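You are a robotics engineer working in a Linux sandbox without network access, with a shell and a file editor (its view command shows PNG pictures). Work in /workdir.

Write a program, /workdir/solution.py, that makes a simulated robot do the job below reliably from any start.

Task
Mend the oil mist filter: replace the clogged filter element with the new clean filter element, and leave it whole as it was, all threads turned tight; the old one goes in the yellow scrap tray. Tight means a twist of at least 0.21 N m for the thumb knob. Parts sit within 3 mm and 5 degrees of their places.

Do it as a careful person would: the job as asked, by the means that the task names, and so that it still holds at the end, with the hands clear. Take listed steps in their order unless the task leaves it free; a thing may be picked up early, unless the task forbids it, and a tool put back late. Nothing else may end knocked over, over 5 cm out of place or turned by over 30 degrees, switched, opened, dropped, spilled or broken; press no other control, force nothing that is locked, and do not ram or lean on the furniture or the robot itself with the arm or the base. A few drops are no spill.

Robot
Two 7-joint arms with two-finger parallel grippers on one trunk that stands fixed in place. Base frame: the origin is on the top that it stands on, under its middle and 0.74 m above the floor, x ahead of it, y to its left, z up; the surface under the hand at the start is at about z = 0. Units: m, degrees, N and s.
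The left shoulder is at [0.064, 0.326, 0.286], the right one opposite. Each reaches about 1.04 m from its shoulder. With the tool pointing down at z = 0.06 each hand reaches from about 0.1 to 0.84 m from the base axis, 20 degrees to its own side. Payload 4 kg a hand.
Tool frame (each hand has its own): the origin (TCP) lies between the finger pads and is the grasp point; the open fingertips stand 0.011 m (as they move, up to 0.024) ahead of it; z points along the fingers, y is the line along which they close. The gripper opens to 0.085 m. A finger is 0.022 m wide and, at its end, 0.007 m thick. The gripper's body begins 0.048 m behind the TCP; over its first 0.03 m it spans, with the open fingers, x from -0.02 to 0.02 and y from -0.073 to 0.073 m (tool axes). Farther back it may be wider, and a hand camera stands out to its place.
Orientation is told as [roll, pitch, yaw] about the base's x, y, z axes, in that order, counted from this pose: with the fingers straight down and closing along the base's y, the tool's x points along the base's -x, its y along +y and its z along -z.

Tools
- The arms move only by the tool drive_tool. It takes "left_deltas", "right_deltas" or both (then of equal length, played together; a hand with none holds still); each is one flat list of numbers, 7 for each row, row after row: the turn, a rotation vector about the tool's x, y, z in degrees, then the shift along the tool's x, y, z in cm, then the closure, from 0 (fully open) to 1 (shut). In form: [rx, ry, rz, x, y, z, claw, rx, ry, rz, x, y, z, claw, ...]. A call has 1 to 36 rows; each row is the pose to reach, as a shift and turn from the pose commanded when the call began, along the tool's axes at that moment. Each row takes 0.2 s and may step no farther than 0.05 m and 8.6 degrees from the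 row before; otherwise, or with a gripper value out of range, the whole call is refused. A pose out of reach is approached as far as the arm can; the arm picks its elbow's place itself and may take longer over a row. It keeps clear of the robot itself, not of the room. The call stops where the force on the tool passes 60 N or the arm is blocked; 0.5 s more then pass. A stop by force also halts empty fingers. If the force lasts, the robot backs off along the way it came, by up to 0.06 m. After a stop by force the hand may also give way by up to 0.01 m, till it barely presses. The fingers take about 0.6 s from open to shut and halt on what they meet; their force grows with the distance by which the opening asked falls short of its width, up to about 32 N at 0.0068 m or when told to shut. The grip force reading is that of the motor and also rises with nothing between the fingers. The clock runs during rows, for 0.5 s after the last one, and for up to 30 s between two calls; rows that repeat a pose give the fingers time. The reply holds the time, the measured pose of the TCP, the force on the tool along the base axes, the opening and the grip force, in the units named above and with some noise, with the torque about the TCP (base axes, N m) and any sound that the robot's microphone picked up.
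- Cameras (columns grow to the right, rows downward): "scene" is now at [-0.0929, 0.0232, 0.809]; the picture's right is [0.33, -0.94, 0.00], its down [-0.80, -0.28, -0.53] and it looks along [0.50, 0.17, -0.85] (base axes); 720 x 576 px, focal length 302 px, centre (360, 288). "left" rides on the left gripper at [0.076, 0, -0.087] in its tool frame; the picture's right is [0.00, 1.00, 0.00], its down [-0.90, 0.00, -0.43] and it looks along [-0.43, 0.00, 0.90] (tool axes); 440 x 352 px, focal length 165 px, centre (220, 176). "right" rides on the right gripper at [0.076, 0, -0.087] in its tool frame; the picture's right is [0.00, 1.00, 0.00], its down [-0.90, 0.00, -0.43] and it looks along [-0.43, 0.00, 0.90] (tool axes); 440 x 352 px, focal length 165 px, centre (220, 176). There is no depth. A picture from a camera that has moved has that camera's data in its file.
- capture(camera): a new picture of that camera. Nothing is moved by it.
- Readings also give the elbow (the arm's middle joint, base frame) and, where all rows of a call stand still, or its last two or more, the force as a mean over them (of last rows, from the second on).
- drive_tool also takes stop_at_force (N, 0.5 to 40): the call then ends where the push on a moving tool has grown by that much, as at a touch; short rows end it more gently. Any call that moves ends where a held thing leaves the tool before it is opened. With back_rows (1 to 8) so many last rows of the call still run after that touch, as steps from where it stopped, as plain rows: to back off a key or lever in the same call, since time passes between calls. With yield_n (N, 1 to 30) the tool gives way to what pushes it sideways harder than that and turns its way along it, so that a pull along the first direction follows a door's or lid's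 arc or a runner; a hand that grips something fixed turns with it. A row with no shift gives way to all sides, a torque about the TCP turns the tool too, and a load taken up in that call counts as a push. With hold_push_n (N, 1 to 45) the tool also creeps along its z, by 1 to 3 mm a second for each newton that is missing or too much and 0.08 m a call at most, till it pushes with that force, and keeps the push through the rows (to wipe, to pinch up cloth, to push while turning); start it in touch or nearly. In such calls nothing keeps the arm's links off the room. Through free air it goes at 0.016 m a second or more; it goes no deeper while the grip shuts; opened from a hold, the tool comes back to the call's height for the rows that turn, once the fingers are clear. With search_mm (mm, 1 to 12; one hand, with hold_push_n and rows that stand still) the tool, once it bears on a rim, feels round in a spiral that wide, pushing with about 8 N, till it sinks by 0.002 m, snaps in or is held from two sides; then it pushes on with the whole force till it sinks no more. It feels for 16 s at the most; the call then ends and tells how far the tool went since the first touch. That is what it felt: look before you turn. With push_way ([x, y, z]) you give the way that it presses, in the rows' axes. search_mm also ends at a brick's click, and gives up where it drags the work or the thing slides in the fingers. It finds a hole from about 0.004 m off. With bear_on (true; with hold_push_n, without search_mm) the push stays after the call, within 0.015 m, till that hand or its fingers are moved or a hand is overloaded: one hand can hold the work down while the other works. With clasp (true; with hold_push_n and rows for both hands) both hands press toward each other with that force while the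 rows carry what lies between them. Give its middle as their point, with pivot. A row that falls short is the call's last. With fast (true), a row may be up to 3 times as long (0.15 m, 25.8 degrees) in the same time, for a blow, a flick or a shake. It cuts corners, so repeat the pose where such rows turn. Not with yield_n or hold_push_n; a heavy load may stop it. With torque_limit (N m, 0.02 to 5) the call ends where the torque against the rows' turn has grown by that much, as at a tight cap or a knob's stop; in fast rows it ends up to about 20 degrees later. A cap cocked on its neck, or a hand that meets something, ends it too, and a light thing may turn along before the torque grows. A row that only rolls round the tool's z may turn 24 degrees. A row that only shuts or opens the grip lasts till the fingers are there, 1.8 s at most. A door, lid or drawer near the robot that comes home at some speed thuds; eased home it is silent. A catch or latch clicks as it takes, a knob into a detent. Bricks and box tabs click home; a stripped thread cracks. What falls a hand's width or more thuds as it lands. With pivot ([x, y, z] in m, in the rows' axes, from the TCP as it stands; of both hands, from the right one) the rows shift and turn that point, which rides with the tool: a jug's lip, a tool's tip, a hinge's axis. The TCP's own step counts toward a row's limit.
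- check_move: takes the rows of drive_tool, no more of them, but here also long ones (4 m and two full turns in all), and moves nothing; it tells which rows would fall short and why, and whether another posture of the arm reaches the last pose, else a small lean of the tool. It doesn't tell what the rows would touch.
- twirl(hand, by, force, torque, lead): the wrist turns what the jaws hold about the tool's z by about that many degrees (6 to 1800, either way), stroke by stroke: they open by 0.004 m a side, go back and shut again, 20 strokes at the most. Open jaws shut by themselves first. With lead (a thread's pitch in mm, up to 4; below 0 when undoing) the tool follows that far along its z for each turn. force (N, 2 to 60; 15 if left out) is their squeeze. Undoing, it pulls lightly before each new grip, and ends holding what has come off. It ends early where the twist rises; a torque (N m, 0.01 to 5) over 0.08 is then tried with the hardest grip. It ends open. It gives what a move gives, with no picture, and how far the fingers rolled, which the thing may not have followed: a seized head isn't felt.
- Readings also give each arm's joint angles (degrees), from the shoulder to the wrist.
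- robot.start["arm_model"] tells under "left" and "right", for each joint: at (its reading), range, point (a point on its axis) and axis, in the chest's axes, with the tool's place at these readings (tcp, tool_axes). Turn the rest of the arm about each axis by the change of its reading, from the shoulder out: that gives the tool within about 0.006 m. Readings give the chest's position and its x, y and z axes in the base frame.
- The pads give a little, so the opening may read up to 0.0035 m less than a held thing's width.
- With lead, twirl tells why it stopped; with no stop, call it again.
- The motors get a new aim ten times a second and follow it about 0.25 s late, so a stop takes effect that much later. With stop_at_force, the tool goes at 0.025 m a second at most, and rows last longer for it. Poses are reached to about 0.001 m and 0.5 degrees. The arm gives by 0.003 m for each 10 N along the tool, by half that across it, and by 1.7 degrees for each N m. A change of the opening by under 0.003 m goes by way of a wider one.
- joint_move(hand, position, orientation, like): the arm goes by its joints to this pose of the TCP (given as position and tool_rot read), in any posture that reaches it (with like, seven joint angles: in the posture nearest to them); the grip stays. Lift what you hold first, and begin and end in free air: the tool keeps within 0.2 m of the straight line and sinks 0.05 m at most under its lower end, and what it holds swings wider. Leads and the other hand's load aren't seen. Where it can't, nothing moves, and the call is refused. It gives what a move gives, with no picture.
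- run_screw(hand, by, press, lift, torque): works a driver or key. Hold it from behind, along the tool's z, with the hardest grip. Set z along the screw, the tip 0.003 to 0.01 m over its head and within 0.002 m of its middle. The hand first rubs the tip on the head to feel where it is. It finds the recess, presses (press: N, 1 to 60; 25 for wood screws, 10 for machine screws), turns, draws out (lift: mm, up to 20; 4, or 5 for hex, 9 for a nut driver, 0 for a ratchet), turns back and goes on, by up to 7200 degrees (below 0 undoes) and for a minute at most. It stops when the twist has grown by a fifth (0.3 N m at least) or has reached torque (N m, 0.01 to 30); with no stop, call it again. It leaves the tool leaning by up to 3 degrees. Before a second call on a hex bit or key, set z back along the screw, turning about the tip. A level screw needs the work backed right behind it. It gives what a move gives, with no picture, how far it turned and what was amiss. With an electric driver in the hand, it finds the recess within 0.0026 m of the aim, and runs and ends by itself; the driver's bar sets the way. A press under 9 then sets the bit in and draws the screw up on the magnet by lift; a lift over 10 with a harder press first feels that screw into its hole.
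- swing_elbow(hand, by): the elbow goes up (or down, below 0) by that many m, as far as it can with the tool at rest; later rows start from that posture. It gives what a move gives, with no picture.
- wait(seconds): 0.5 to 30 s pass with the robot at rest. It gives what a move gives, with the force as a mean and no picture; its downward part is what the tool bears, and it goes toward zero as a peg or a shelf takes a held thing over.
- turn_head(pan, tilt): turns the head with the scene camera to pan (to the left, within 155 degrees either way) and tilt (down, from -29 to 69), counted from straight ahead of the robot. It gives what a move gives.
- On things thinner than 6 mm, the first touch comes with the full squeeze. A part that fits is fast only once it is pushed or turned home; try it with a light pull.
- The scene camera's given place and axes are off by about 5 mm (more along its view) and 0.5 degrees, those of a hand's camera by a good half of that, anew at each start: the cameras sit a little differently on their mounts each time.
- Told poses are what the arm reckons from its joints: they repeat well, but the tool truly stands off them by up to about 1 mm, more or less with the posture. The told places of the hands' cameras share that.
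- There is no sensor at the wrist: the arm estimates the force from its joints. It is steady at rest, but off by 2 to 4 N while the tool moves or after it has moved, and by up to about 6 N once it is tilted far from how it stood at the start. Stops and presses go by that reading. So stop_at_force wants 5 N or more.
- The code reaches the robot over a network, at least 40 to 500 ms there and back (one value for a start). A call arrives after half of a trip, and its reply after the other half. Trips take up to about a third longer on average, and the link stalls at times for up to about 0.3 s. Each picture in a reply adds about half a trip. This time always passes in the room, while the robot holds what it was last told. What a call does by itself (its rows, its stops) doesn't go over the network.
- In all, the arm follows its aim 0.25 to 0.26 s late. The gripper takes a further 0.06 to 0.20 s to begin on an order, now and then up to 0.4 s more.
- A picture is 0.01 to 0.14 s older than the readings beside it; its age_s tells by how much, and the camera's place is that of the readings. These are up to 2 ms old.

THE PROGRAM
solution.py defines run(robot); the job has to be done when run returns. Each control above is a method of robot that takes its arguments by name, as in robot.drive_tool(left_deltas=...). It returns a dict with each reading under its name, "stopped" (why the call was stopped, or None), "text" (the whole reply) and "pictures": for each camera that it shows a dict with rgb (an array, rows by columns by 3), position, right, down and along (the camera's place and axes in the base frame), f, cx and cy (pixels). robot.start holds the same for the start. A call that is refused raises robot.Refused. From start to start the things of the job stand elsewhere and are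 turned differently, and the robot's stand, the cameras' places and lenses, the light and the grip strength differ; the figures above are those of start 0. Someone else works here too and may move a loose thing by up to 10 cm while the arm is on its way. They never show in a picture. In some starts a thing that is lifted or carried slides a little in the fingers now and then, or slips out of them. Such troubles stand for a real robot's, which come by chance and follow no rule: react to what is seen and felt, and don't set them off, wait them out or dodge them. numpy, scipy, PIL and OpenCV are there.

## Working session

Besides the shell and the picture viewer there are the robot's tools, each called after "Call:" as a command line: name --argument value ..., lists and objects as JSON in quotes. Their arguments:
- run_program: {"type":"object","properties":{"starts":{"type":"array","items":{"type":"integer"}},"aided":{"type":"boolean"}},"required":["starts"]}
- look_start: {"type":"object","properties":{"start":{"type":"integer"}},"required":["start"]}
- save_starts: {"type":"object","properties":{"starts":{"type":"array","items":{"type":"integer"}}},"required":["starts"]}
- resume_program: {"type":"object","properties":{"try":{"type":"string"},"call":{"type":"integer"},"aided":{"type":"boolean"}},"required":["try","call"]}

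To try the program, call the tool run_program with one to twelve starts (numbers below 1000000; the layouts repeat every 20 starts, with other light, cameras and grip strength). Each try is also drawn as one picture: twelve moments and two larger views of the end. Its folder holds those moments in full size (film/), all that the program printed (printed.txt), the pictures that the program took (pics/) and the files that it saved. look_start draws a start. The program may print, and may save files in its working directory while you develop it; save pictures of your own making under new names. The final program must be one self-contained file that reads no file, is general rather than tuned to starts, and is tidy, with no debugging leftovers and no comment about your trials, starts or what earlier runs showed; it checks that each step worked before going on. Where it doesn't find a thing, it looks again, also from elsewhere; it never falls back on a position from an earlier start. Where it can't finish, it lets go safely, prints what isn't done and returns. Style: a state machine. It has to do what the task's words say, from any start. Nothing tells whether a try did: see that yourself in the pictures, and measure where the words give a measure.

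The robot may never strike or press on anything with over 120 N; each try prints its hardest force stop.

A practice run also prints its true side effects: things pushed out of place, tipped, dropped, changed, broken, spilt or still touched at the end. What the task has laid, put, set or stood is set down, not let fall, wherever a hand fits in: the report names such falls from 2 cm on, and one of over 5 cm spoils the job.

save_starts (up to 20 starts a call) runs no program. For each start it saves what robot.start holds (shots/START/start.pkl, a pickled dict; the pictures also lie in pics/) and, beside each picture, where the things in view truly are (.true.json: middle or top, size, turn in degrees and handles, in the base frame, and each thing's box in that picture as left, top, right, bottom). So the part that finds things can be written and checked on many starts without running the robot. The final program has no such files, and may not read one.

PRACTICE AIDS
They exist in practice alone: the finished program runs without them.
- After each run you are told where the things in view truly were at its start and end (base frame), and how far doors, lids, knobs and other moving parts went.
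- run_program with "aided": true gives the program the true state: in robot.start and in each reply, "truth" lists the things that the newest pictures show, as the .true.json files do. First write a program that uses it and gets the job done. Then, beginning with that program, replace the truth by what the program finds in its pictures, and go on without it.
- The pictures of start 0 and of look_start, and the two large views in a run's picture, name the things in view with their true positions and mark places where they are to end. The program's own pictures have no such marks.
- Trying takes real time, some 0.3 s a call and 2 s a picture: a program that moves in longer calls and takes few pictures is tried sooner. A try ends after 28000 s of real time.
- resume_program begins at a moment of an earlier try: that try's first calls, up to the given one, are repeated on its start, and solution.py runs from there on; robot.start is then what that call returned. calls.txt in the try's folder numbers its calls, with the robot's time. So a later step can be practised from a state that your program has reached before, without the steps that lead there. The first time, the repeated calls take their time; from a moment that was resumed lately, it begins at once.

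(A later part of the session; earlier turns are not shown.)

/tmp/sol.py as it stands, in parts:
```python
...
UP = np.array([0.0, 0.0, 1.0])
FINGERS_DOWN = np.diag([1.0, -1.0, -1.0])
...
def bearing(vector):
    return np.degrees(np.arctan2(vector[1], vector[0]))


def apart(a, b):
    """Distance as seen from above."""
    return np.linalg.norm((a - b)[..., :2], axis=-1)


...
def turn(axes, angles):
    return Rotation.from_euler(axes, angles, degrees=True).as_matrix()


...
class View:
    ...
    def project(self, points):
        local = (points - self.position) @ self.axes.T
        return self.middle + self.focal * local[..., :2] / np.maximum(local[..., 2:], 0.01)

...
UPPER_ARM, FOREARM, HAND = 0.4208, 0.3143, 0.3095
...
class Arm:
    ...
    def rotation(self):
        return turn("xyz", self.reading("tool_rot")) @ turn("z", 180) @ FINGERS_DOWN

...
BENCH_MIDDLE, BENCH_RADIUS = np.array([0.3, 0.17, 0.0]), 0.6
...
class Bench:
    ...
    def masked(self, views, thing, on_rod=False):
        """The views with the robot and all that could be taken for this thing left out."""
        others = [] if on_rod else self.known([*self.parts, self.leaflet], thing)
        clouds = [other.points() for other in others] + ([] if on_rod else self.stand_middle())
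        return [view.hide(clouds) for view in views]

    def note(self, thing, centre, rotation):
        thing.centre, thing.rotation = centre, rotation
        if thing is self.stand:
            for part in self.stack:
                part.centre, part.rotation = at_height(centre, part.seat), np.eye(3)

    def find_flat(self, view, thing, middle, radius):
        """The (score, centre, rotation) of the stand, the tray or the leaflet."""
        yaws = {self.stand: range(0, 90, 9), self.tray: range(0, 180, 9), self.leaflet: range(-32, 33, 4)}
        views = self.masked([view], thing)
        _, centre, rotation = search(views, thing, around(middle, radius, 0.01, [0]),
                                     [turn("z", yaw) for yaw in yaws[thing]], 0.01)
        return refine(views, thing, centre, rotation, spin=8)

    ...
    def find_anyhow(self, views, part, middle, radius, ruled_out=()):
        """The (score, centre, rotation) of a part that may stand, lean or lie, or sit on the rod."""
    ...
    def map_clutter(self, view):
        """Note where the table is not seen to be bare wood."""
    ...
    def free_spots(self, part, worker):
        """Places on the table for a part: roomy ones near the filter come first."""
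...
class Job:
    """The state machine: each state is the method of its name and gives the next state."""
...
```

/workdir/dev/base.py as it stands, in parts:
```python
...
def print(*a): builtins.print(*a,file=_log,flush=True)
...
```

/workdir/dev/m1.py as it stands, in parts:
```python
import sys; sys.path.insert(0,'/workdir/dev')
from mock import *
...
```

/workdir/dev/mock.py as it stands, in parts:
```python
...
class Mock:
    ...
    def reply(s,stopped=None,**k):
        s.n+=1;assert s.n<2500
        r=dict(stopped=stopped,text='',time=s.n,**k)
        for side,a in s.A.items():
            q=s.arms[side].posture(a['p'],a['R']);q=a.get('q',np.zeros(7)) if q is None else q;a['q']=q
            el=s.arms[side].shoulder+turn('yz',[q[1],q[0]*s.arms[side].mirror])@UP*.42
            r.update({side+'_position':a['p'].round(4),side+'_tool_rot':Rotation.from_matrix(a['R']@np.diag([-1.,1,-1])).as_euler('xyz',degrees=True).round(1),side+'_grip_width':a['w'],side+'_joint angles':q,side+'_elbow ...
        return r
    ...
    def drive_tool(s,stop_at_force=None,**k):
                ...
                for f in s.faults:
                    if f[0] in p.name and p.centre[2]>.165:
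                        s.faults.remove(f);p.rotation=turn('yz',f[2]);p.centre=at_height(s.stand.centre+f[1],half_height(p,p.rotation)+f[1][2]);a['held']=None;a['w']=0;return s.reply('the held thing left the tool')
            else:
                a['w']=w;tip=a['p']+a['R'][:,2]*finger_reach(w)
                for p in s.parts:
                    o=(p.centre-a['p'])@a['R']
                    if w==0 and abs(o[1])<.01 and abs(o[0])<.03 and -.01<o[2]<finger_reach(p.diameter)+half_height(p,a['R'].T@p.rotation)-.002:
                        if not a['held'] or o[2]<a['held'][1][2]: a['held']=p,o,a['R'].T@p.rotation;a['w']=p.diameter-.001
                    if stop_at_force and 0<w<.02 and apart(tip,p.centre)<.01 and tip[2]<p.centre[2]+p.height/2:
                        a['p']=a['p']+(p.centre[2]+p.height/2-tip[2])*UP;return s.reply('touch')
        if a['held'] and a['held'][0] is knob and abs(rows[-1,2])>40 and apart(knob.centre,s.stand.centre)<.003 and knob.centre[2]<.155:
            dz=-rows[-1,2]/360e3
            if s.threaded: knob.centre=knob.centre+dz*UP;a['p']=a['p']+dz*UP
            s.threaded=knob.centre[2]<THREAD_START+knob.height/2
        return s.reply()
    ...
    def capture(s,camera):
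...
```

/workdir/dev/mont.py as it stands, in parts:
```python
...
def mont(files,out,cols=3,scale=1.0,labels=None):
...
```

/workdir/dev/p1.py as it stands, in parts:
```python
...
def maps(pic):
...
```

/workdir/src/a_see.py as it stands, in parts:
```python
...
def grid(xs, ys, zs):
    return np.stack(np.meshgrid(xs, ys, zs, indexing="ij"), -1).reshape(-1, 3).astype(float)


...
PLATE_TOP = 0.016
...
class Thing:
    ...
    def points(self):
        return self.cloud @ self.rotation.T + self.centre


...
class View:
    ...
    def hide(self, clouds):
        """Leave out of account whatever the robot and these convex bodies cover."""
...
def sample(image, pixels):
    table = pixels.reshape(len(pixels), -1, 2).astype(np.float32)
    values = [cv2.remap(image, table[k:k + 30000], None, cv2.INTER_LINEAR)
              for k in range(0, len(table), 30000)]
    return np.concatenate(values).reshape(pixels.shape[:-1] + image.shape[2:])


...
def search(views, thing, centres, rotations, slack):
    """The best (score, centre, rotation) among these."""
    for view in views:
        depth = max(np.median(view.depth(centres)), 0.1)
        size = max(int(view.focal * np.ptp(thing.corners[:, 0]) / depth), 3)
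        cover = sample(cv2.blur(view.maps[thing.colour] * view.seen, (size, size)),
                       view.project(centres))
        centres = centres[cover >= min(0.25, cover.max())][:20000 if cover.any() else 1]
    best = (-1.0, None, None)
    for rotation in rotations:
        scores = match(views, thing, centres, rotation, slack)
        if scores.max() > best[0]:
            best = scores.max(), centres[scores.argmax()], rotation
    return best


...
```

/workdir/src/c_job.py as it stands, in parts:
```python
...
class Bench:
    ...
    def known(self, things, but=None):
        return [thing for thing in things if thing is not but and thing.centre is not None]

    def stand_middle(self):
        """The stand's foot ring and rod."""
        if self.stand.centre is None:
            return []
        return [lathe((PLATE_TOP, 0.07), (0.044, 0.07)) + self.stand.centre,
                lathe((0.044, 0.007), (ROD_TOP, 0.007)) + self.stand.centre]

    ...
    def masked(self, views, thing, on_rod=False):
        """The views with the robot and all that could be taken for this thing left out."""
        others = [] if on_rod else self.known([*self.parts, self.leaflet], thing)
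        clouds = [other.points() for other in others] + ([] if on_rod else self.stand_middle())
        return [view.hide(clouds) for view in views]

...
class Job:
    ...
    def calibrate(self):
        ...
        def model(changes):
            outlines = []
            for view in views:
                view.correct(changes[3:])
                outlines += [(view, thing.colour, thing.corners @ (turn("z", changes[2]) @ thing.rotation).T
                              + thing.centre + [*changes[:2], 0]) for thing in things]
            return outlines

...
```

```bash
cd /workdir; ls runs/008_start2/*.pkl | xargs -n1 basename | tr '\n' ' '; cat dev/t3.py; cat dev/ov.py; cat dev/mont.py; python dev/mont.py v/a.png 3 1 runs/008_start2/s0.png runs/008_start4/s0.png runs/008_start13/s0.png runs/009_start1/s0.png runs/009_start9/s0.png runs/009_start19/s0.png
```

```text
01_held_thumb.pkl 02_low_thumb.pkl 03_parked_thumb.pkl 04_stack_vent.pkl 05_held_vent.pkl 06_low_vent.pkl 07_parked_vent.pkl 08_stack_charcoal.pkl 09_held_charcoal.pkl 10_low_charcoal.pkl 11_parked_charcoal.pkl 12_stack_filter.pkl 13_held_filter.pkl 14_low_filter.pkl 15_parked_filter.pkl 16_stack_seal.pkl 17_held_seal.pkl 18_low_seal.pkl 19_parked_seal.pkl 20_stack_clogged.pkl 21_held_clogged.pkl 22_low_clogged.pkl 23_parked_clogged.pkl 24_high_clean.pkl 25_hover_clean.pkl 26_held_clean.pkl 27_aim_clean.pkl 28_in_clean.pkl 29_seated_clean.pkl 30_high_seal.pkl 31_hover_seal.pkl 32_held_seal.pkl 33_aim_seal.pkl 34_in_seal.pkl 35_seated_seal.pkl 36_high_filter.pkl 37_hover_filter.pkl 38_held_filter.pkl 39_aim_filter.pkl 40_in_filter.pkl 41_seated_filter.pkl 42_high_charcoal.pkl 43_hover_charcoal.pkl 44_held_charcoal.pkl 45_aim_charcoal.pkl 46_in_charcoal.pkl 47_seated_charcoal.pkl 48_high_vent.pkl 49_hover_vent.pkl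 50_held_vent.pkl 51_aim_vent.pkl 52_in_vent.pkl 53_seated_vent.pkl 54_high_thumb.pkl 55_hover_thumb.pkl 56_held_thumb.pkl 57_aim_thumb.pkl 58_in_thumb.pkl 59_thread_thumb.pkl 60_thread_thumb.pkl 61_thread_thumb.pkl 62_thread_thumb.pkl 63_thread_thumb.pkl 64_thread_thumb.pkl 65_thread_thumb.pkl 66_thread_thumb.pkl 67_thread_thumb.pkl 68_thread_thumb.pkl bare.pkl cal0.pkl cal1.pkl cal2.pkl cal3.pkl end.pkl l0.pkl r0.pkl s0.pkl s1.pkl s2.pkl tight.pkl import sys,pickle,glob,time,collections
sys.path[:0]=['dev','src']
from a_see import *
from mont import mont
np.set_printoptions(precision=1,suppress=True,linewidth=220)
parts=make_parts();stand,tray,leaf=make_furniture();P={p.name:p for p in parts};S={p.name.split()[0]:p for p in parts}
def load(f):
    p=pickle.load(open(f,'rb'));p['T']={t['name']:t for t in p['truth']};return p
def fingers(p):
    out=[]
    for s in(-1,1):
        out.append(np.concatenate([grid([-.015,.015],[s*.038,s*.056],[.015,-.03]),grid([-.022,.024],[s*.035,s*.08],[-.03,-.07])]))
    out.append(grid([-.03,.024],[-.05,.05],[-.044,-.08]))
    return [o@p['R'].T+p['tcp'] for o in out]
def calib(d):
    pics=[load(f) for f in sorted(glob.glob(d+'/cal*.pkl'))];V=[View(p,np.zeros(6),[]).hide(fingers(p)) for p in pics]
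    T=pics[0]['T'];c=at_height(T['filter stand']['centre'],0);yaw=T['filter stand']['yaw']
    def model(x):
        out=[];q=c+[x[0],x[1],0]
        for v in V:
            v.correct(x[3:])
            out+=[(v,'grey',stand.corners@turn('z',yaw+x[2]).T+q)]+[(v,p.colour,p.corners+q+p.seat*UP) for p in parts[-1:]]
        return out
    x=fit(model,[.01,.01,5,.003,.003,.003,.3,.3,.3])
    return x[3:],c+[x[0],x[1],0],c
if __name__=='__main__':
  E=collections.defaultdict(list)
  for d in sorted(glob.glob('runs/008*')):
    m,c,ct=calib(d)
    for f in sorted(glob.glob(d+'/[0-9]*.pkl')):
        _,tag,nm=f.split('/')[-1][:-4].split('_');part=S[nm];p=load(f);T=p['T']
        if part.name not in T or nm=='clean' or tag in('thread','in'): continue
        v=View(p,m,[]);t=np.array(T[part.name]['centre']);t[2]=np.mean(T[part.name]['foot_top_z'])
        if tag in('parked','hover','high'):
            v.hide(fingers(p)+[P[k].corners+x['centre'] for k,x in T.items() if k in P and k!=part.name]+[leaf.cloud@turn('z',x['yaw']+90).T+at_height(x['centre'],0) for k,x in T.items() if 'leaf' in k]+[lathe((0,.07),(.046,.07))+c])
            s0,q,R=search([v],part,around(t+[.021,-.013,0],.13,.004,[t[2]]),[np.eye(3)],.004)
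            s,q,R=refine([v],part,q,R)
            E[tag,nm].append([*(q-t-(c-ct))[:2]@p['R'][:2,:2]*1e3,0,s0*100,s*100])
        if tag in('stack','seated'):
            v.hide(fingers(p));s,q,R=refine([v],part,at_height(c,part.seat),np.eye(3))
            E[tag,nm].append([*(q-t-(c-ct))[:2]@p['R'][:2,:2]*1e3,0,0,s*100])
        if tag in('held','low','aim'):
            s,q,R=refine([v],part,at_height(p['tcp'],t[2]),np.eye(3),rise=.003)
            E[tag,nm].append([*(q-t-(c-ct))@p['R']*1e3,0,s*100])
        if tag in('stack','seated','aim'):
            x=T['filter stand'];t=at_height(x['centre'],0)
            v.hide(fingers(p)+[P[k].corners+x['centre'] for k,x in T.items() if k in P])
            s0,q,R=search([v],stand,around(t+[.021,-.013,0],.12,.008,[0]),[turn('z',a) for a in range(0,90,8)],.008)
            s,q,R=refine([v],stand,q,R,spin=8)
            E['stand',tag].append([*(q-t-(c-ct))[:2]@p['R'][:2,:2]*1e3,0,s0*100,s*100])
  for k in sorted(E):
    e=np.array(E[k]);print(f'{str(k):28s}',len(e),'mean',e.mean(0),'sd',e.std(0)[:3],'max',abs(e).max(0)[:3],'min score',e.min(0)[3:])
from a_see import *
def overlay(v,clouds,S=5,half=48,at=None):
    c=np.round(v.project(clouds[0]).mean(0) if at is None else at).astype(int)-half
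    M=np.array([[S,0,(0.5-c[0])*S-.5],[0,S,(0.5-c[1])*S-.5]],float)
    im=cv2.warpAffine((v.rgb[:,:,::-1]*(0.6+0.4*v.seen[...,None])).astype(np.uint8),M,(int(2*half*S),int(2*half*S)),flags=cv2.INTER_CUBIC)
    for k,P in enumerate(clouds):
        for a in outline(v.project(P)[None],50,64)[0][0]: cv2.circle(im,tuple(np.round(M[:,:2]@a+M[:,2]).astype(int).tolist()),1,[(0,255,0),(0,0,255),(255,0,255)][k%3],-1)
    return im
import sys,cv2,numpy as np
def mont(files,out,cols=3,scale=1.0,labels=None):
    ims=[cv2.imread(f) if isinstance(f,str) else f for f in files]
    ims=[cv2.resize(i,None,fx=scale,fy=scale,interpolation=cv2.INTER_CUBIC if scale>1 else cv2.INTER_AREA) for i in ims]
    h=max(i.shape[0] for i in ims);w=max(i.shape[1] for i in ims)
    rows=(len(ims)+cols-1)//cols
    M=np.zeros((rows*h,cols*w,3),np.uint8)
    for k,i in enumerate(ims):
        i=i.copy()
        lab=labels[k] if labels else (files[k][-22:] if isinstance(files[k],str) else str(k))
        cv2.putText(i,lab,(3,14),0,0.5,(0,255,0),1)
        M[k//cols*h:k//cols*h+i.shape[0],k%cols*w:k%cols*w+i.shape[1]]=i
    cv2.imwrite(out,M)
if __name__=='__main__':
    mont(sys.argv[4:],sys.argv[1],int(sys.argv[2]),float(sys.argv[3]))
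```

View /workdir/v/a.png

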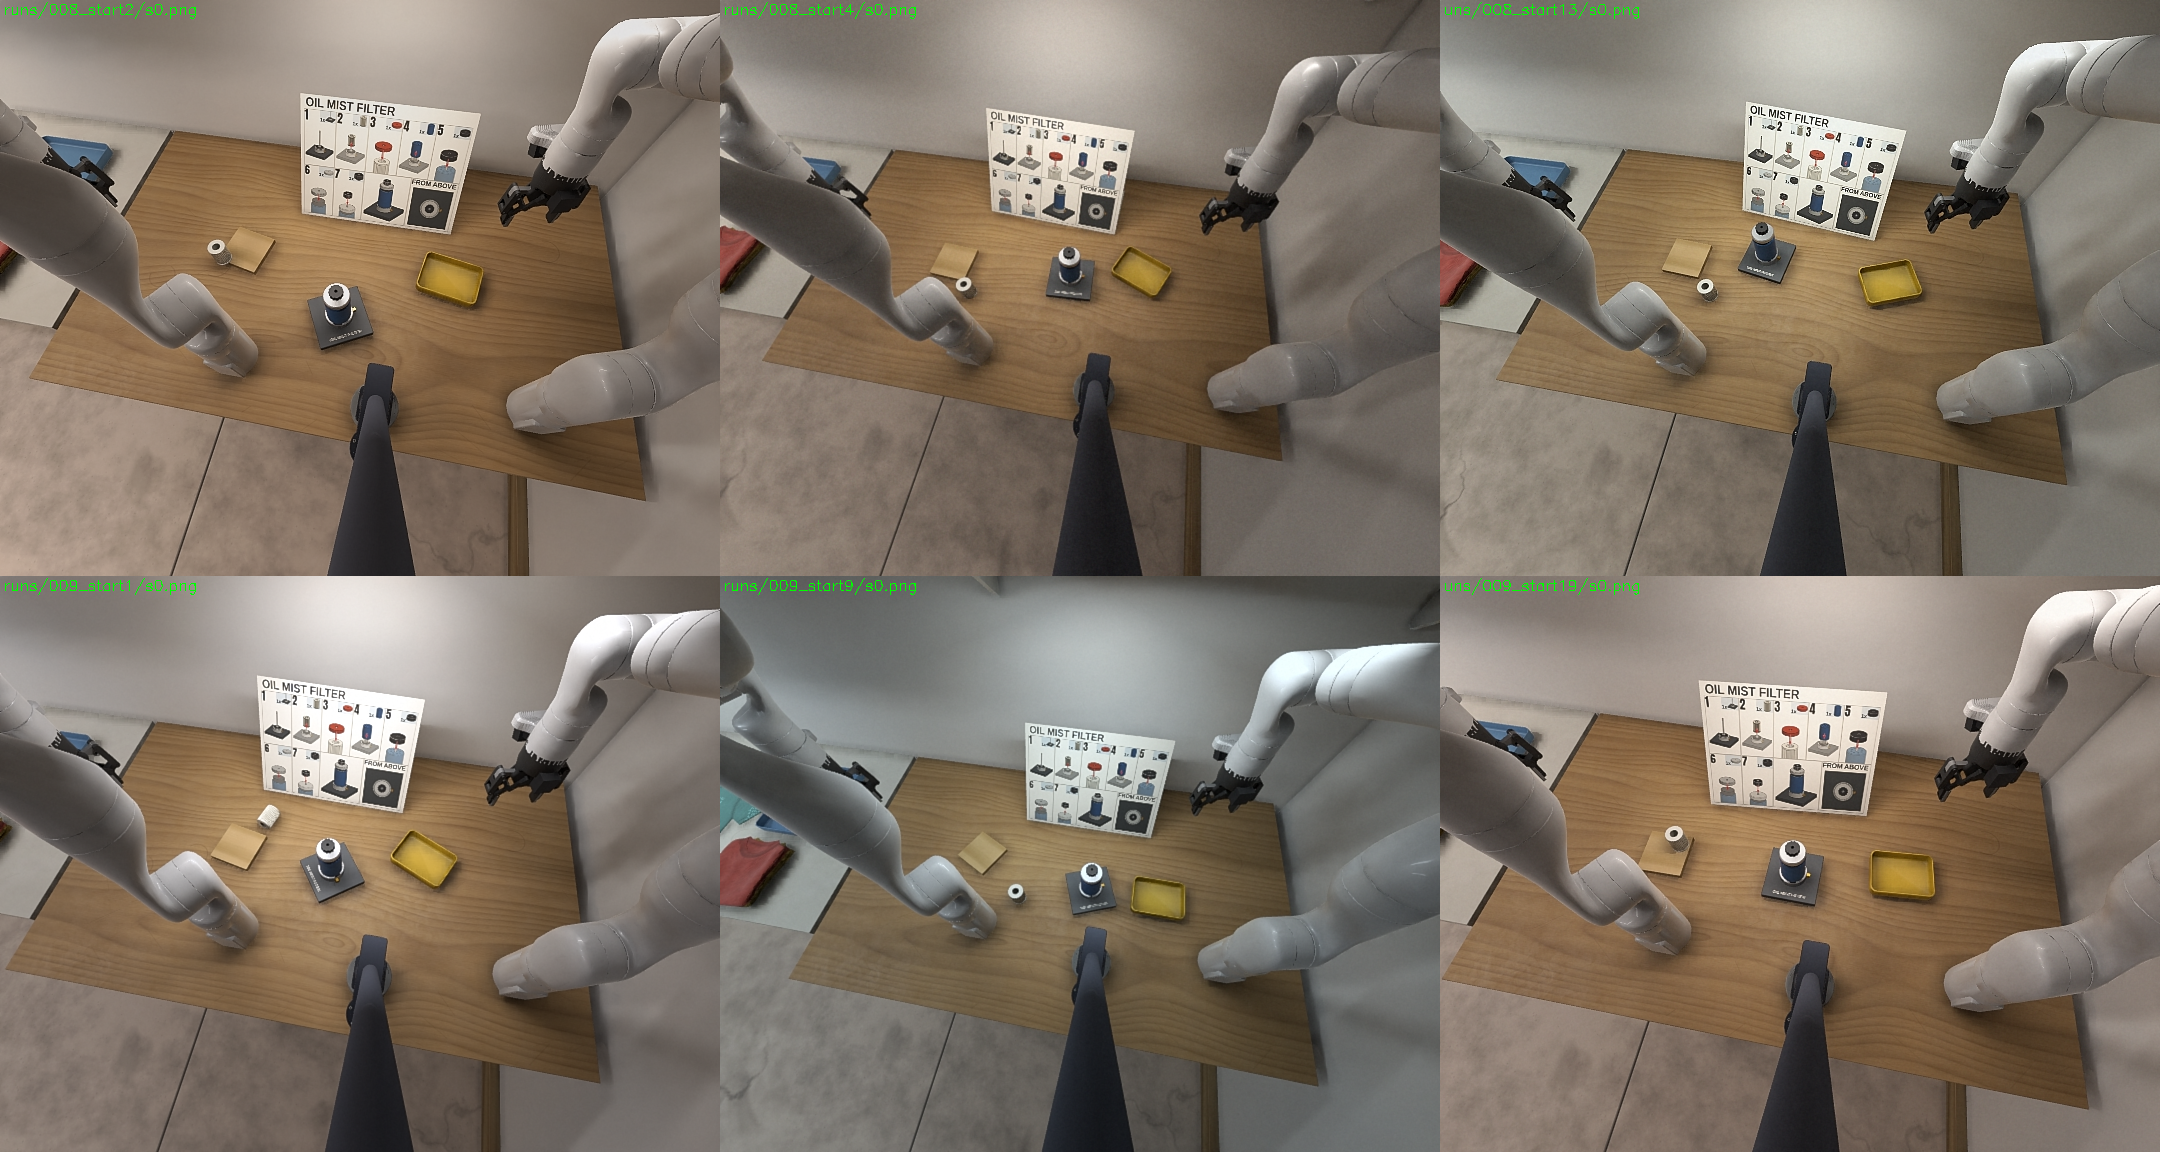

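```bash
cd /workdir; export OMP_NUM_THREADS=1; cat > dev/t6.py <<'EOF'
import sys; sys.path.insert(0,'/workdir/dev')
from mock import *
from mont import mont
np.set_printoptions(precision=3,suppress=True,linewidth=220)
def load(f):
    p=pickle.load(open(f,'rb'));p['T']={t['name']:t for t in p['truth']};return p
ims=[]
for d in sorted(glob.glob('runs/00[89]_start*')):
    n=int(d.split('start')[1]);m=Mock(n)
    m.A['right'].update(p=np.array([.38,-.24,.24]),R=turn('z',16)@FINGERS_DOWN);m.A['left'].update(p=np.array([.22,.6,.26]),R=turn('z',59)@FINGERS_DOWN)
    p=load(d+'/s0.pkl');m.capture=lambda camera:m.reply(pictures={camera:p})
    j=Job(m);b=j.bench;v=b.capture();t=time.time();out=[]
    for th,tt in((b.leaflet,m.leaf),(b.stand,m.stand),(b.tray,m.tray)):
        s,c,R=b.find_flat(v,th,BENCH_MIDDLE,BENCH_RADIUS);b.note(th,c,R)
        out.append(f'{s:.2f} {1000*apart(c,tt.centre):4.0f} {(bearing(R[:,0])-bearing(tt.rotation[:,0])+45)%90-45:5.1f} |')
    t1=time.time()
    s,c,R=b.find_anyhow([v],j.clean,BENCH_MIDDLE,BENCH_RADIUS)
    print(n,*out,f'{s:.2f}',c-m.parts[0].centre,R[:,2],round(t1-t,1),round(time.time()-t1,1),flush=True)
    b.map_clutter(v);b.masked([v],j.clean)
    im=(v.rgb[:,:,::-1]*(0.5+0.5*v.seen[...,None])).astype(np.uint8)
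    for q in v.project(b.clutter).round().astype(int):
        if 0<=q[0]<720 and 0<=q[1]<576: im[q[1],q[0]]=(0,0,255)
    for q in v.project(b.free_spots(j.bench.parts[3],j.worker)).round().astype(int): im[q[1],q[0]]=(0,255,0)
    ims.append(im)
mont(ims[:6],'v/a.png',3)
EOF
timeout 550 python -W ignore dev/t6.py
```

```text
0 0.55   14   0.1 | 0.73   10   1.6 | 0.90    7  -0.6 | 0.50 [-0.51  -0.684  0.009] [ 1.    -0.    -0.004] 1.6 7.1
10 0.55    1  -0.4 | 0.76    8   0.2 | 0.76    8  -0.7 | 0.50 [-0.463 -0.778 -0.006] [ 1.    -0.    -0.008] 1.3 6.8
11 0.47   13  -0.2 | 0.78   12  -0.0 | 0.85   13  -1.4 | 0.49 [-0.535 -0.747  0.009] [ 1.     0.    -0.006] 1.5 7.0
12 0.53   16   0.1 | 0.72   11   0.3 | 0.80    7  -0.1 | 0.54 [-0.406 -0.716  0.009] [-0.008  0.972 -0.235] 1.4 6.9
13 0.51    5   1.0 | 0.72    8   0.4 | 0.91    3   0.4 | 0.50 [-0.339 -0.665  0.009] [ 1.     0.    -0.018] 1.5 7.2
16 0.53   12   0.6 | 0.78    8   0.2 | 0.90    9  -1.5 | 0.46 [-0.528 -0.594  0.006] [0.896 0.113 0.429] 1.3 6.9
18 0.53   15   0.4 | 0.72   13   1.0 | 0.77   14  -0.1 | 0.44 [-0.489 -0.689 -0.006] [ 0.999 -0.    -0.047] 1.4 6.9
2 0.54   10   0.3 | 0.80    5  -0.2 | 0.73    4  -0.1 | 0.50 [-0.402 -0.702 -0.006] [ 1.     0.    -0.013] 1.5 7.1
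3 0.56   11  -0.3 | 0.83   11  -0.0 | 0.87   11  -0.4 | 0.84 [0.003 0.017 0.014] [-0.349 -0.324  0.879] 1.4 7.3
4 0.54   10  -0.2 | 0.83    8  -0.0 | 0.91    9  -1.4 | 0.53 [-0.319 -0.609  0.006] [0.935 0.106 0.34 ] 1.6 7.3
7 0.55   13   0.1 | 0.79    7   0.5 | 0.85   14   0.4 | 0.73 [ 0.007  0.004 -0.003] [ 0.008 -0.024  1.   ] 1.6 7.1
8 0.54    4   0.9 | 0.71    4   0.8 | 0.93    7   0.4 | 0.50 [-0.45  -0.8    0.009] [ 1.     0.    -0.013] 1.5 7.4
1 0.54   12   0.2 | 0.74   10   0.0 | 0.87   11   0.3 | 0.93 [-0.001  0.004  0.01 ] [ 0.738 -0.5    0.454] 1.5 6.8
17 0.51   12  -0.2 | 0.86    9   0.9 | 0.90   11   0.1 | 0.83 [0.017 0.012 0.006] [-0.334 -0.383  0.862] 1.9 7.0
19 0.55    9  -0.1 | 0.76    9  -0.3 | 0.95    7   0.6 | 0.74 [ 0.001  0.01  -0.   ] [ 0.023 -0.009  1.   ] 1.3 7.3
9 0.55    2  -0.1 | 0.76    2  -0.1 | 0.77    7  -1.1 | 0.89 [0.002 0.002 0.012] [-0.312 -0.309  0.898] 1.3 6.5
```

View /workdir/v/a.png

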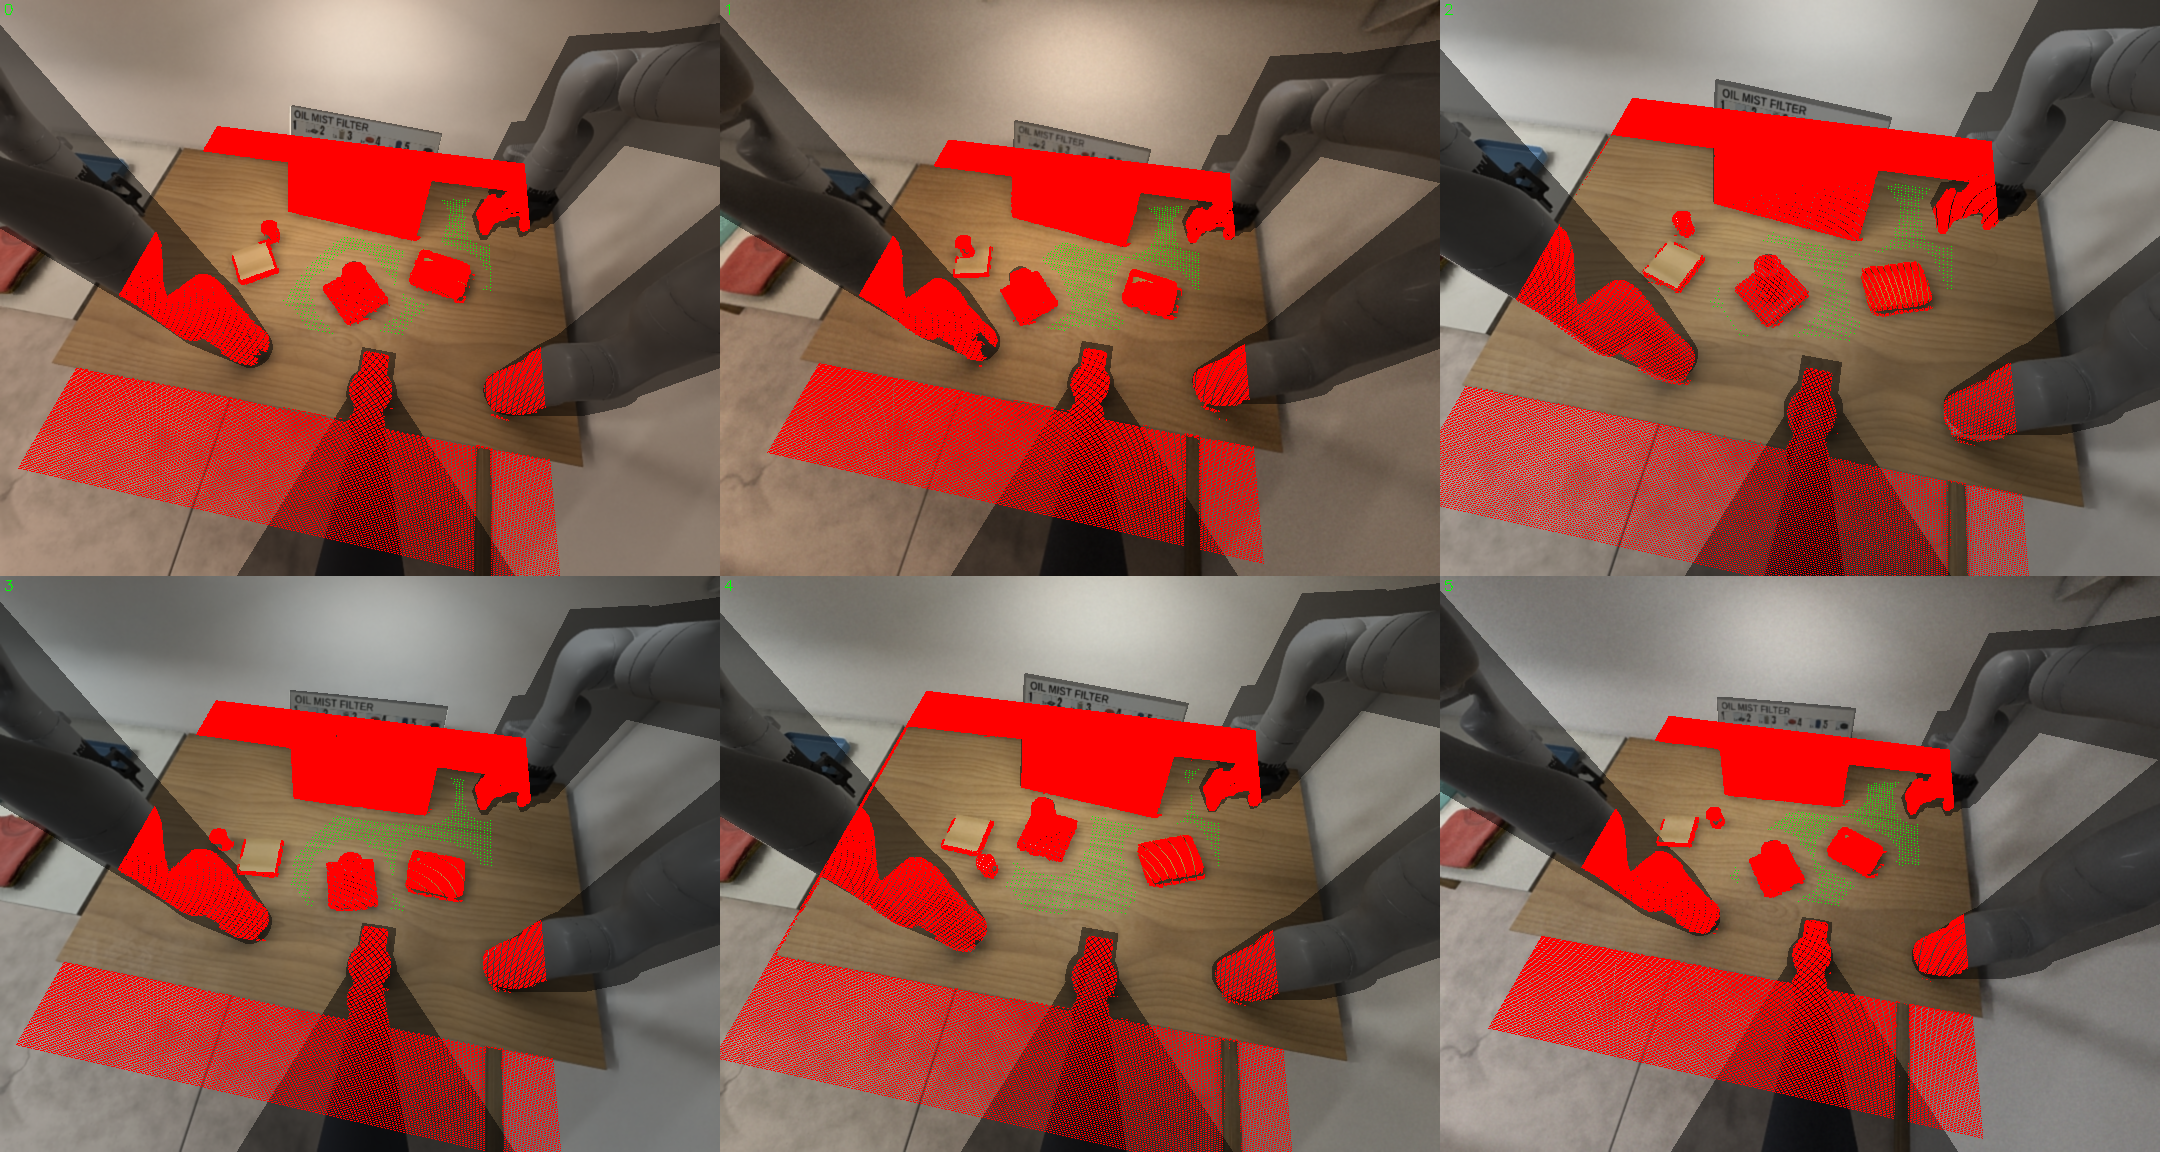

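```bash
cd /workdir; export OMP_NUM_THREADS=1; python - <<'EOF'
import re
s=open('src/a_see.py').read()
old=s[s.index('    for view in views:\n        depth = max(np.median'):s.index('    best = (-1.0, None, None)')]
new='''    promise = 0
    for view in views:
        depth = max(np.median(view.depth(centres)), 0.1)
        size = max(int(view.focal * np.ptp(thing.corners[:, 0]) / depth), 3)
        patches = view.maps[thing.colour] * view.seen
        standing_out = cv2.blur(patches, (size, size)) - 0.8 * cv2.blur(patches, (3 * size, 3 * size))
        promise = promise + sample(standing_out, view.project(centres))
    centres = centres[np.argsort(-promise)[:1500]]
'''
s=s.replace(old,new)
open('src/a_see.py','w').write(s)
s=open('src/c_job.py').read()
old=s[s.index('        others = [] if on_rod else'):s.index('        return [view.hide(clouds) for view in views]')]
new='''        clouds = []
        if not on_rod:
            others = self.known([*self.parts, self.leaflet], thing)
            clouds = [other.points() for other in others] + self.stand_middle()
        if not on_rod and isinstance(thing, Part):
            side = grid([-0.069, 0.069], [0.061, 0.069], [0, PLATE_TOP]) @ self.stand.rotation.T
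            clouds += [side @ turn("z", yaw) + self.stand.centre for yaw in range(0, 360, 90)]
'''
s=s.replace(old,new)
open('src/c_job.py','w').write(s)
EOF
(timeout 550 python -W ignore dev/t6.py > /tmp/o1 2>&1 &) ; timeout 500 python -W ignore dev/mock.py 0 1; sleep 20; cat /tmp/o1
```

```text
In grasp: the filter housing is not in the fingers
In grasp: the filter housing is not in the fingers
In grasp: the filter housing is not in the fingers
In grasp: the filter housing is not in the fingers
In grasp: the filter housing is not in the fingers
In grasp: the filter housing is not in the fingers
In grasp: the filter housing is not in the fingers
In grasp: the filter housing is not in the fingers
In grasp: the filter housing is not in the fingers
In grasp: the filter housing is not in the fingers
In grasp: the filter housing is not in the fingers
In grasp: the filter housing is not in the fingers
Stopped, as approach was tried too often. Not done: stand the filter housing on the table; stand the seal disc on the table; put the clogged filter element in the scrap tray; fit the clean filter element on the filter; fit the seal disc on the filter; fit the filter housing on the filter; fit the charcoal disc on the filter; fit the vent hood on the filter; fit the thumb knob on the filter.
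0 () FAIL 260 calls 4 jm 7 s survey calibrate search study agl set_down | approach unscrew lift set_down | agl set_down | agl set_down | approach grasp recover approach grasp recover approach grasp recover approach grasp recover approach grasp recover approach grasp recover approach grasp recover approach grasp recover approach grasp recover approach grasp recover approach grasp recover approach grasp recover finish
In turn_up: a pose is out of the right arm's reach
In turn_up: a pose is out of the right arm's reach
In turn_up: a pose is out of the right arm's reach
In turn_up: a pose is out of the right arm's reach
In turn_up: a pose is out of the right arm's reach
In turn_up: a pose is out of the right arm's reach
In turn_up: a pose is out of the right arm's reach
In turn_up: a pose is out of the right arm's reach
In turn_up: a pose is out of the right arm's reach
In turn_up: a pose is out of the right arm's reach
In turn_up: a pose is out of the right arm's reach
In turn_up: a pose is out of the right arm's reach
Stopped, as lift was tried too often. Not done: stand the clean filter element on the table; stand the thumb knob on the table; stand the vent hood on the table; stand the charcoal disc on the table; stand the filter housing on the table; stand the seal disc on the table; put the clogged filter element in the scrap tray; fit the clean filter element on the filter; fit the seal disc on the filter; fit the filter housing on the filter; fit the charcoal disc on the filter; fit the vent hood on the filter; fit the thumb knob on the filter.
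1 () FAIL 108 calls 6 jm 5 s survey calibrate search study agl turn_up recover lift turn_up recover lift turn_up recover lift turn_up recover lift turn_up recover lift turn_up recover lift turn_up recover lift turn_up recover lift turn_up recover lift turn_up recover lift turn_up recover lift turn_up recover set_down finish
0 0.55   14   0.1 | 0.73   10   1.6 | 0.90    7  -0.6 | 0.86 [0.024 0.018 0.006] [-0.568 -0.422  0.707] 0.7 1.0
10 0.55    1  -0.4 | 0.76    8   0.2 | 0.76    8  -0.7 | 0.89 [ 0.018  0.021 -0.008] [-0.507 -0.51   0.694] 0.7 1.0
11 0.47   13  -0.2 | 0.78   12  -0.0 | 0.85   13  -1.4 | 0.91 [-0.016 -0.005  0.003] [-0.107 -0.086  0.991] 0.7 1.0
12 0.53   16   0.1 | 0.72   11   0.3 | 0.80    7  -0.1 | 0.92 [0.006 0.006 0.007] [-0.047 -0.055  0.997] 0.7 1.0
13 0.51    5   1.0 | 0.72    8   0.4 | 0.91    3   0.4 | 0.88 [0.001 0.002 0.005] [-0.335 -0.308  0.89 ] 0.7 1.1
16 0.53   12   0.6 | 0.78    8   0.2 | 0.90    9  -1.5 | 0.92 [0.02  0.011 0.006] [-0.552 -0.434  0.712] 0.7 1.0
18 0.53   15   0.4 | 0.72   13   1.0 | 0.77   14  -0.1 | 0.84 [ 0.004  0.019 -0.01 ] [-0.03  -0.027  0.999] 0.7 1.0
2 0.54   10   0.3 | 0.80    5  -0.2 | 0.73    4  -0.1 | 0.81 [ 0.011  0.006 -0.01 ] [ 0.039 -0.012  0.999] 0.7 1.0
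3 0.56   11  -0.3 | 0.83   11  -0.0 | 0.87   11  -0.4 | 0.84 [0.003 0.017 0.014] [-0.349 -0.324  0.879] 0.7 1.0
4 0.54   10  -0.2 | 0.83    8  -0.0 | 0.91    9  -1.4 | 0.86 [0.013 0.006 0.006] [-0.31  -0.386  0.869] 0.7 1.0
7 0.55   13   0.1 | 0.79    7   0.5 | 0.85   14   0.4 | 0.73 [ 0.007  0.004 -0.003] [ 0.008 -0.024  1.   ] 0.7 1.0
8 0.54    4   0.9 | 0.71    4   0.8 | 0.93    7   0.4 | 0.71 [-0.007 -0.01   0.004] [-0.134 -0.143  0.981] 0.7 1.1
1 0.54   12   0.2 | 0.74   10   0.0 | 0.87   11   0.3 | 0.93 [-0.001  0.004  0.01 ] [ 0.738 -0.5    0.454] 0.7 1.0
17 0.51   12  -0.2 | 0.86    9   0.9 | 0.90   11   0.1 | 0.83 [0.017 0.012 0.006] [-0.334 -0.383  0.862] 0.8 1.1
19 0.55    9  -0.1 | 0.76    9  -0.3 | 0.95    7   0.6 | 0.74 [ 0.001  0.01  -0.   ] [ 0.023 -0.009  1.   ] 0.7 1.0
9 0.55    2  -0.1 | 0.76    2  -0.1 | 0.77    7  -1.1 | 0.89 [0.002 0.002 0.012] [-0.312 -0.309  0.898] 0.7 1.0
```

```bash
cd /workdir; export OMP_NUM_THREADS=1; python - <<'EOF'
s=open('dev/mock.py').read()
s=s.replace("if not a['held'] or o[2]<a['held'][1][2]:","if not a['held'] or p.diameter>a['held'][0].diameter:")
open('dev/mock.py','w').write(s)
EOF
cat > dev/m1.py <<'EOF'
import sys; sys.path.insert(0,'/workdir/dev')
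from mock import *
m=Mock(1);j=Job(m)
for k in('left','right'): print(m.start['arm_model'][k]['range'])
def post(self,position,rotation):
        wrist = position - HAND * rotation[:, 2] - self.shoulder
        stretch = np.linalg.norm(wrist)
        at_elbow = (UPPER_ARM ** 2 + FOREARM ** 2 - stretch ** 2) / (2 * UPPER_ARM * FOREARM)
        at_shoulder = (UPPER_ARM ** 2 + stretch ** 2 - FOREARM ** 2) / (2 * UPPER_ARM * stretch)
        bend = 180 - np.degrees(np.arccos(at_elbow))
        pitch = np.degrees(np.arccos(wrist[2] / stretch) - np.arccos(at_shoulder))
        hand = turn("yz", [pitch + bend, bearing(wrist)]).T @ rotation @ turn("z", 180)
        swivel, flex = bearing(hand[:, 2]), np.degrees(np.arccos(np.clip(hand[2, 2], -1, 1)))
        roll = bearing(turn("yz", [flex, swivel]).T @ hand[:, 0])
        return np.array([bearing(wrist), pitch, 0, bend, -swivel, flex, -roll]).round(),stretch
for taker in j.arms:
    giver,=(a for a in j.arms if a is not taker)
    meeting, across = np.array([0.38, 0.06, 0.26]), np.array([0.0, taker.mirror, 0.0])
    taking = np.c_[UP, np.cross(across, UP), across]
    print(taker.side,post(taker,meeting-.08*across,taking),post(taker,meeting,taking))
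    print(' giver',post(giver,meeting,np.c_[[1, 0, 0], np.cross(-across, [1, 0, 0]), -across]),post(giver,meeting,turn("z", bearing(across)) @ FINGERS_DOWN),post(giver,meeting,turn("z", bearing(-across)) @ FINGERS_DOWN))
EOF
timeout 300 python -W ignore dev/m1.py 0
```

```text
[[-175.0, 175.0], [-126.0, 126.0], [-175.0, 175.0], [2.0, 145.0], [-175.0, 175.0], [-117.0, 117.0], [-175.0, 175.0]]
[[-175.0, 175.0], [-126.0, 126.0], [-175.0, 175.0], [2.0, 145.0], [-175.0, 175.0], [-117.0, 117.0], [-175.0, 175.0]]
right (array([  0.,  47.,   0., 131., -90.,  90., 178.]), np.float64(0.3210309175141859)) (array([  14.,   47.,    0.,  129., -104.,   89.,  176.]), np.float64(0.3309937310584598))
 giver (array([  7.,  47.,   0., 130.,  83.,  90., -87.]), np.float64(0.32346352190007455)) (array([-40.,  18.,   0.,  94.,   0.,  68., 130.]), np.float64(0.5057553262201002)) (array([-40.,  18.,   0.,  94.,   0.,  68., -50.]), np.float64(0.5057553262201002))
left (array([  20.,   47.,    0.,  127.,   70.,   92., -174.]), np.float64(0.34258524486615005)) (array([   7.,   47.,    0.,  130.,   83.,   90., -177.]), np.float64(0.32346352190007455))
 giver (array([  14.,   47.,    0.,  129., -104.,   89.,   86.]), np.float64(0.3309937310584598)) (array([  51.,   29.,    0.,   77.,   -0.,   74., -141.]), np.float64(0.5788958887399357)) (array([51., 29.,  0., 77., -0., 74., 39.]), np.float64(0.5788958887399357))
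```

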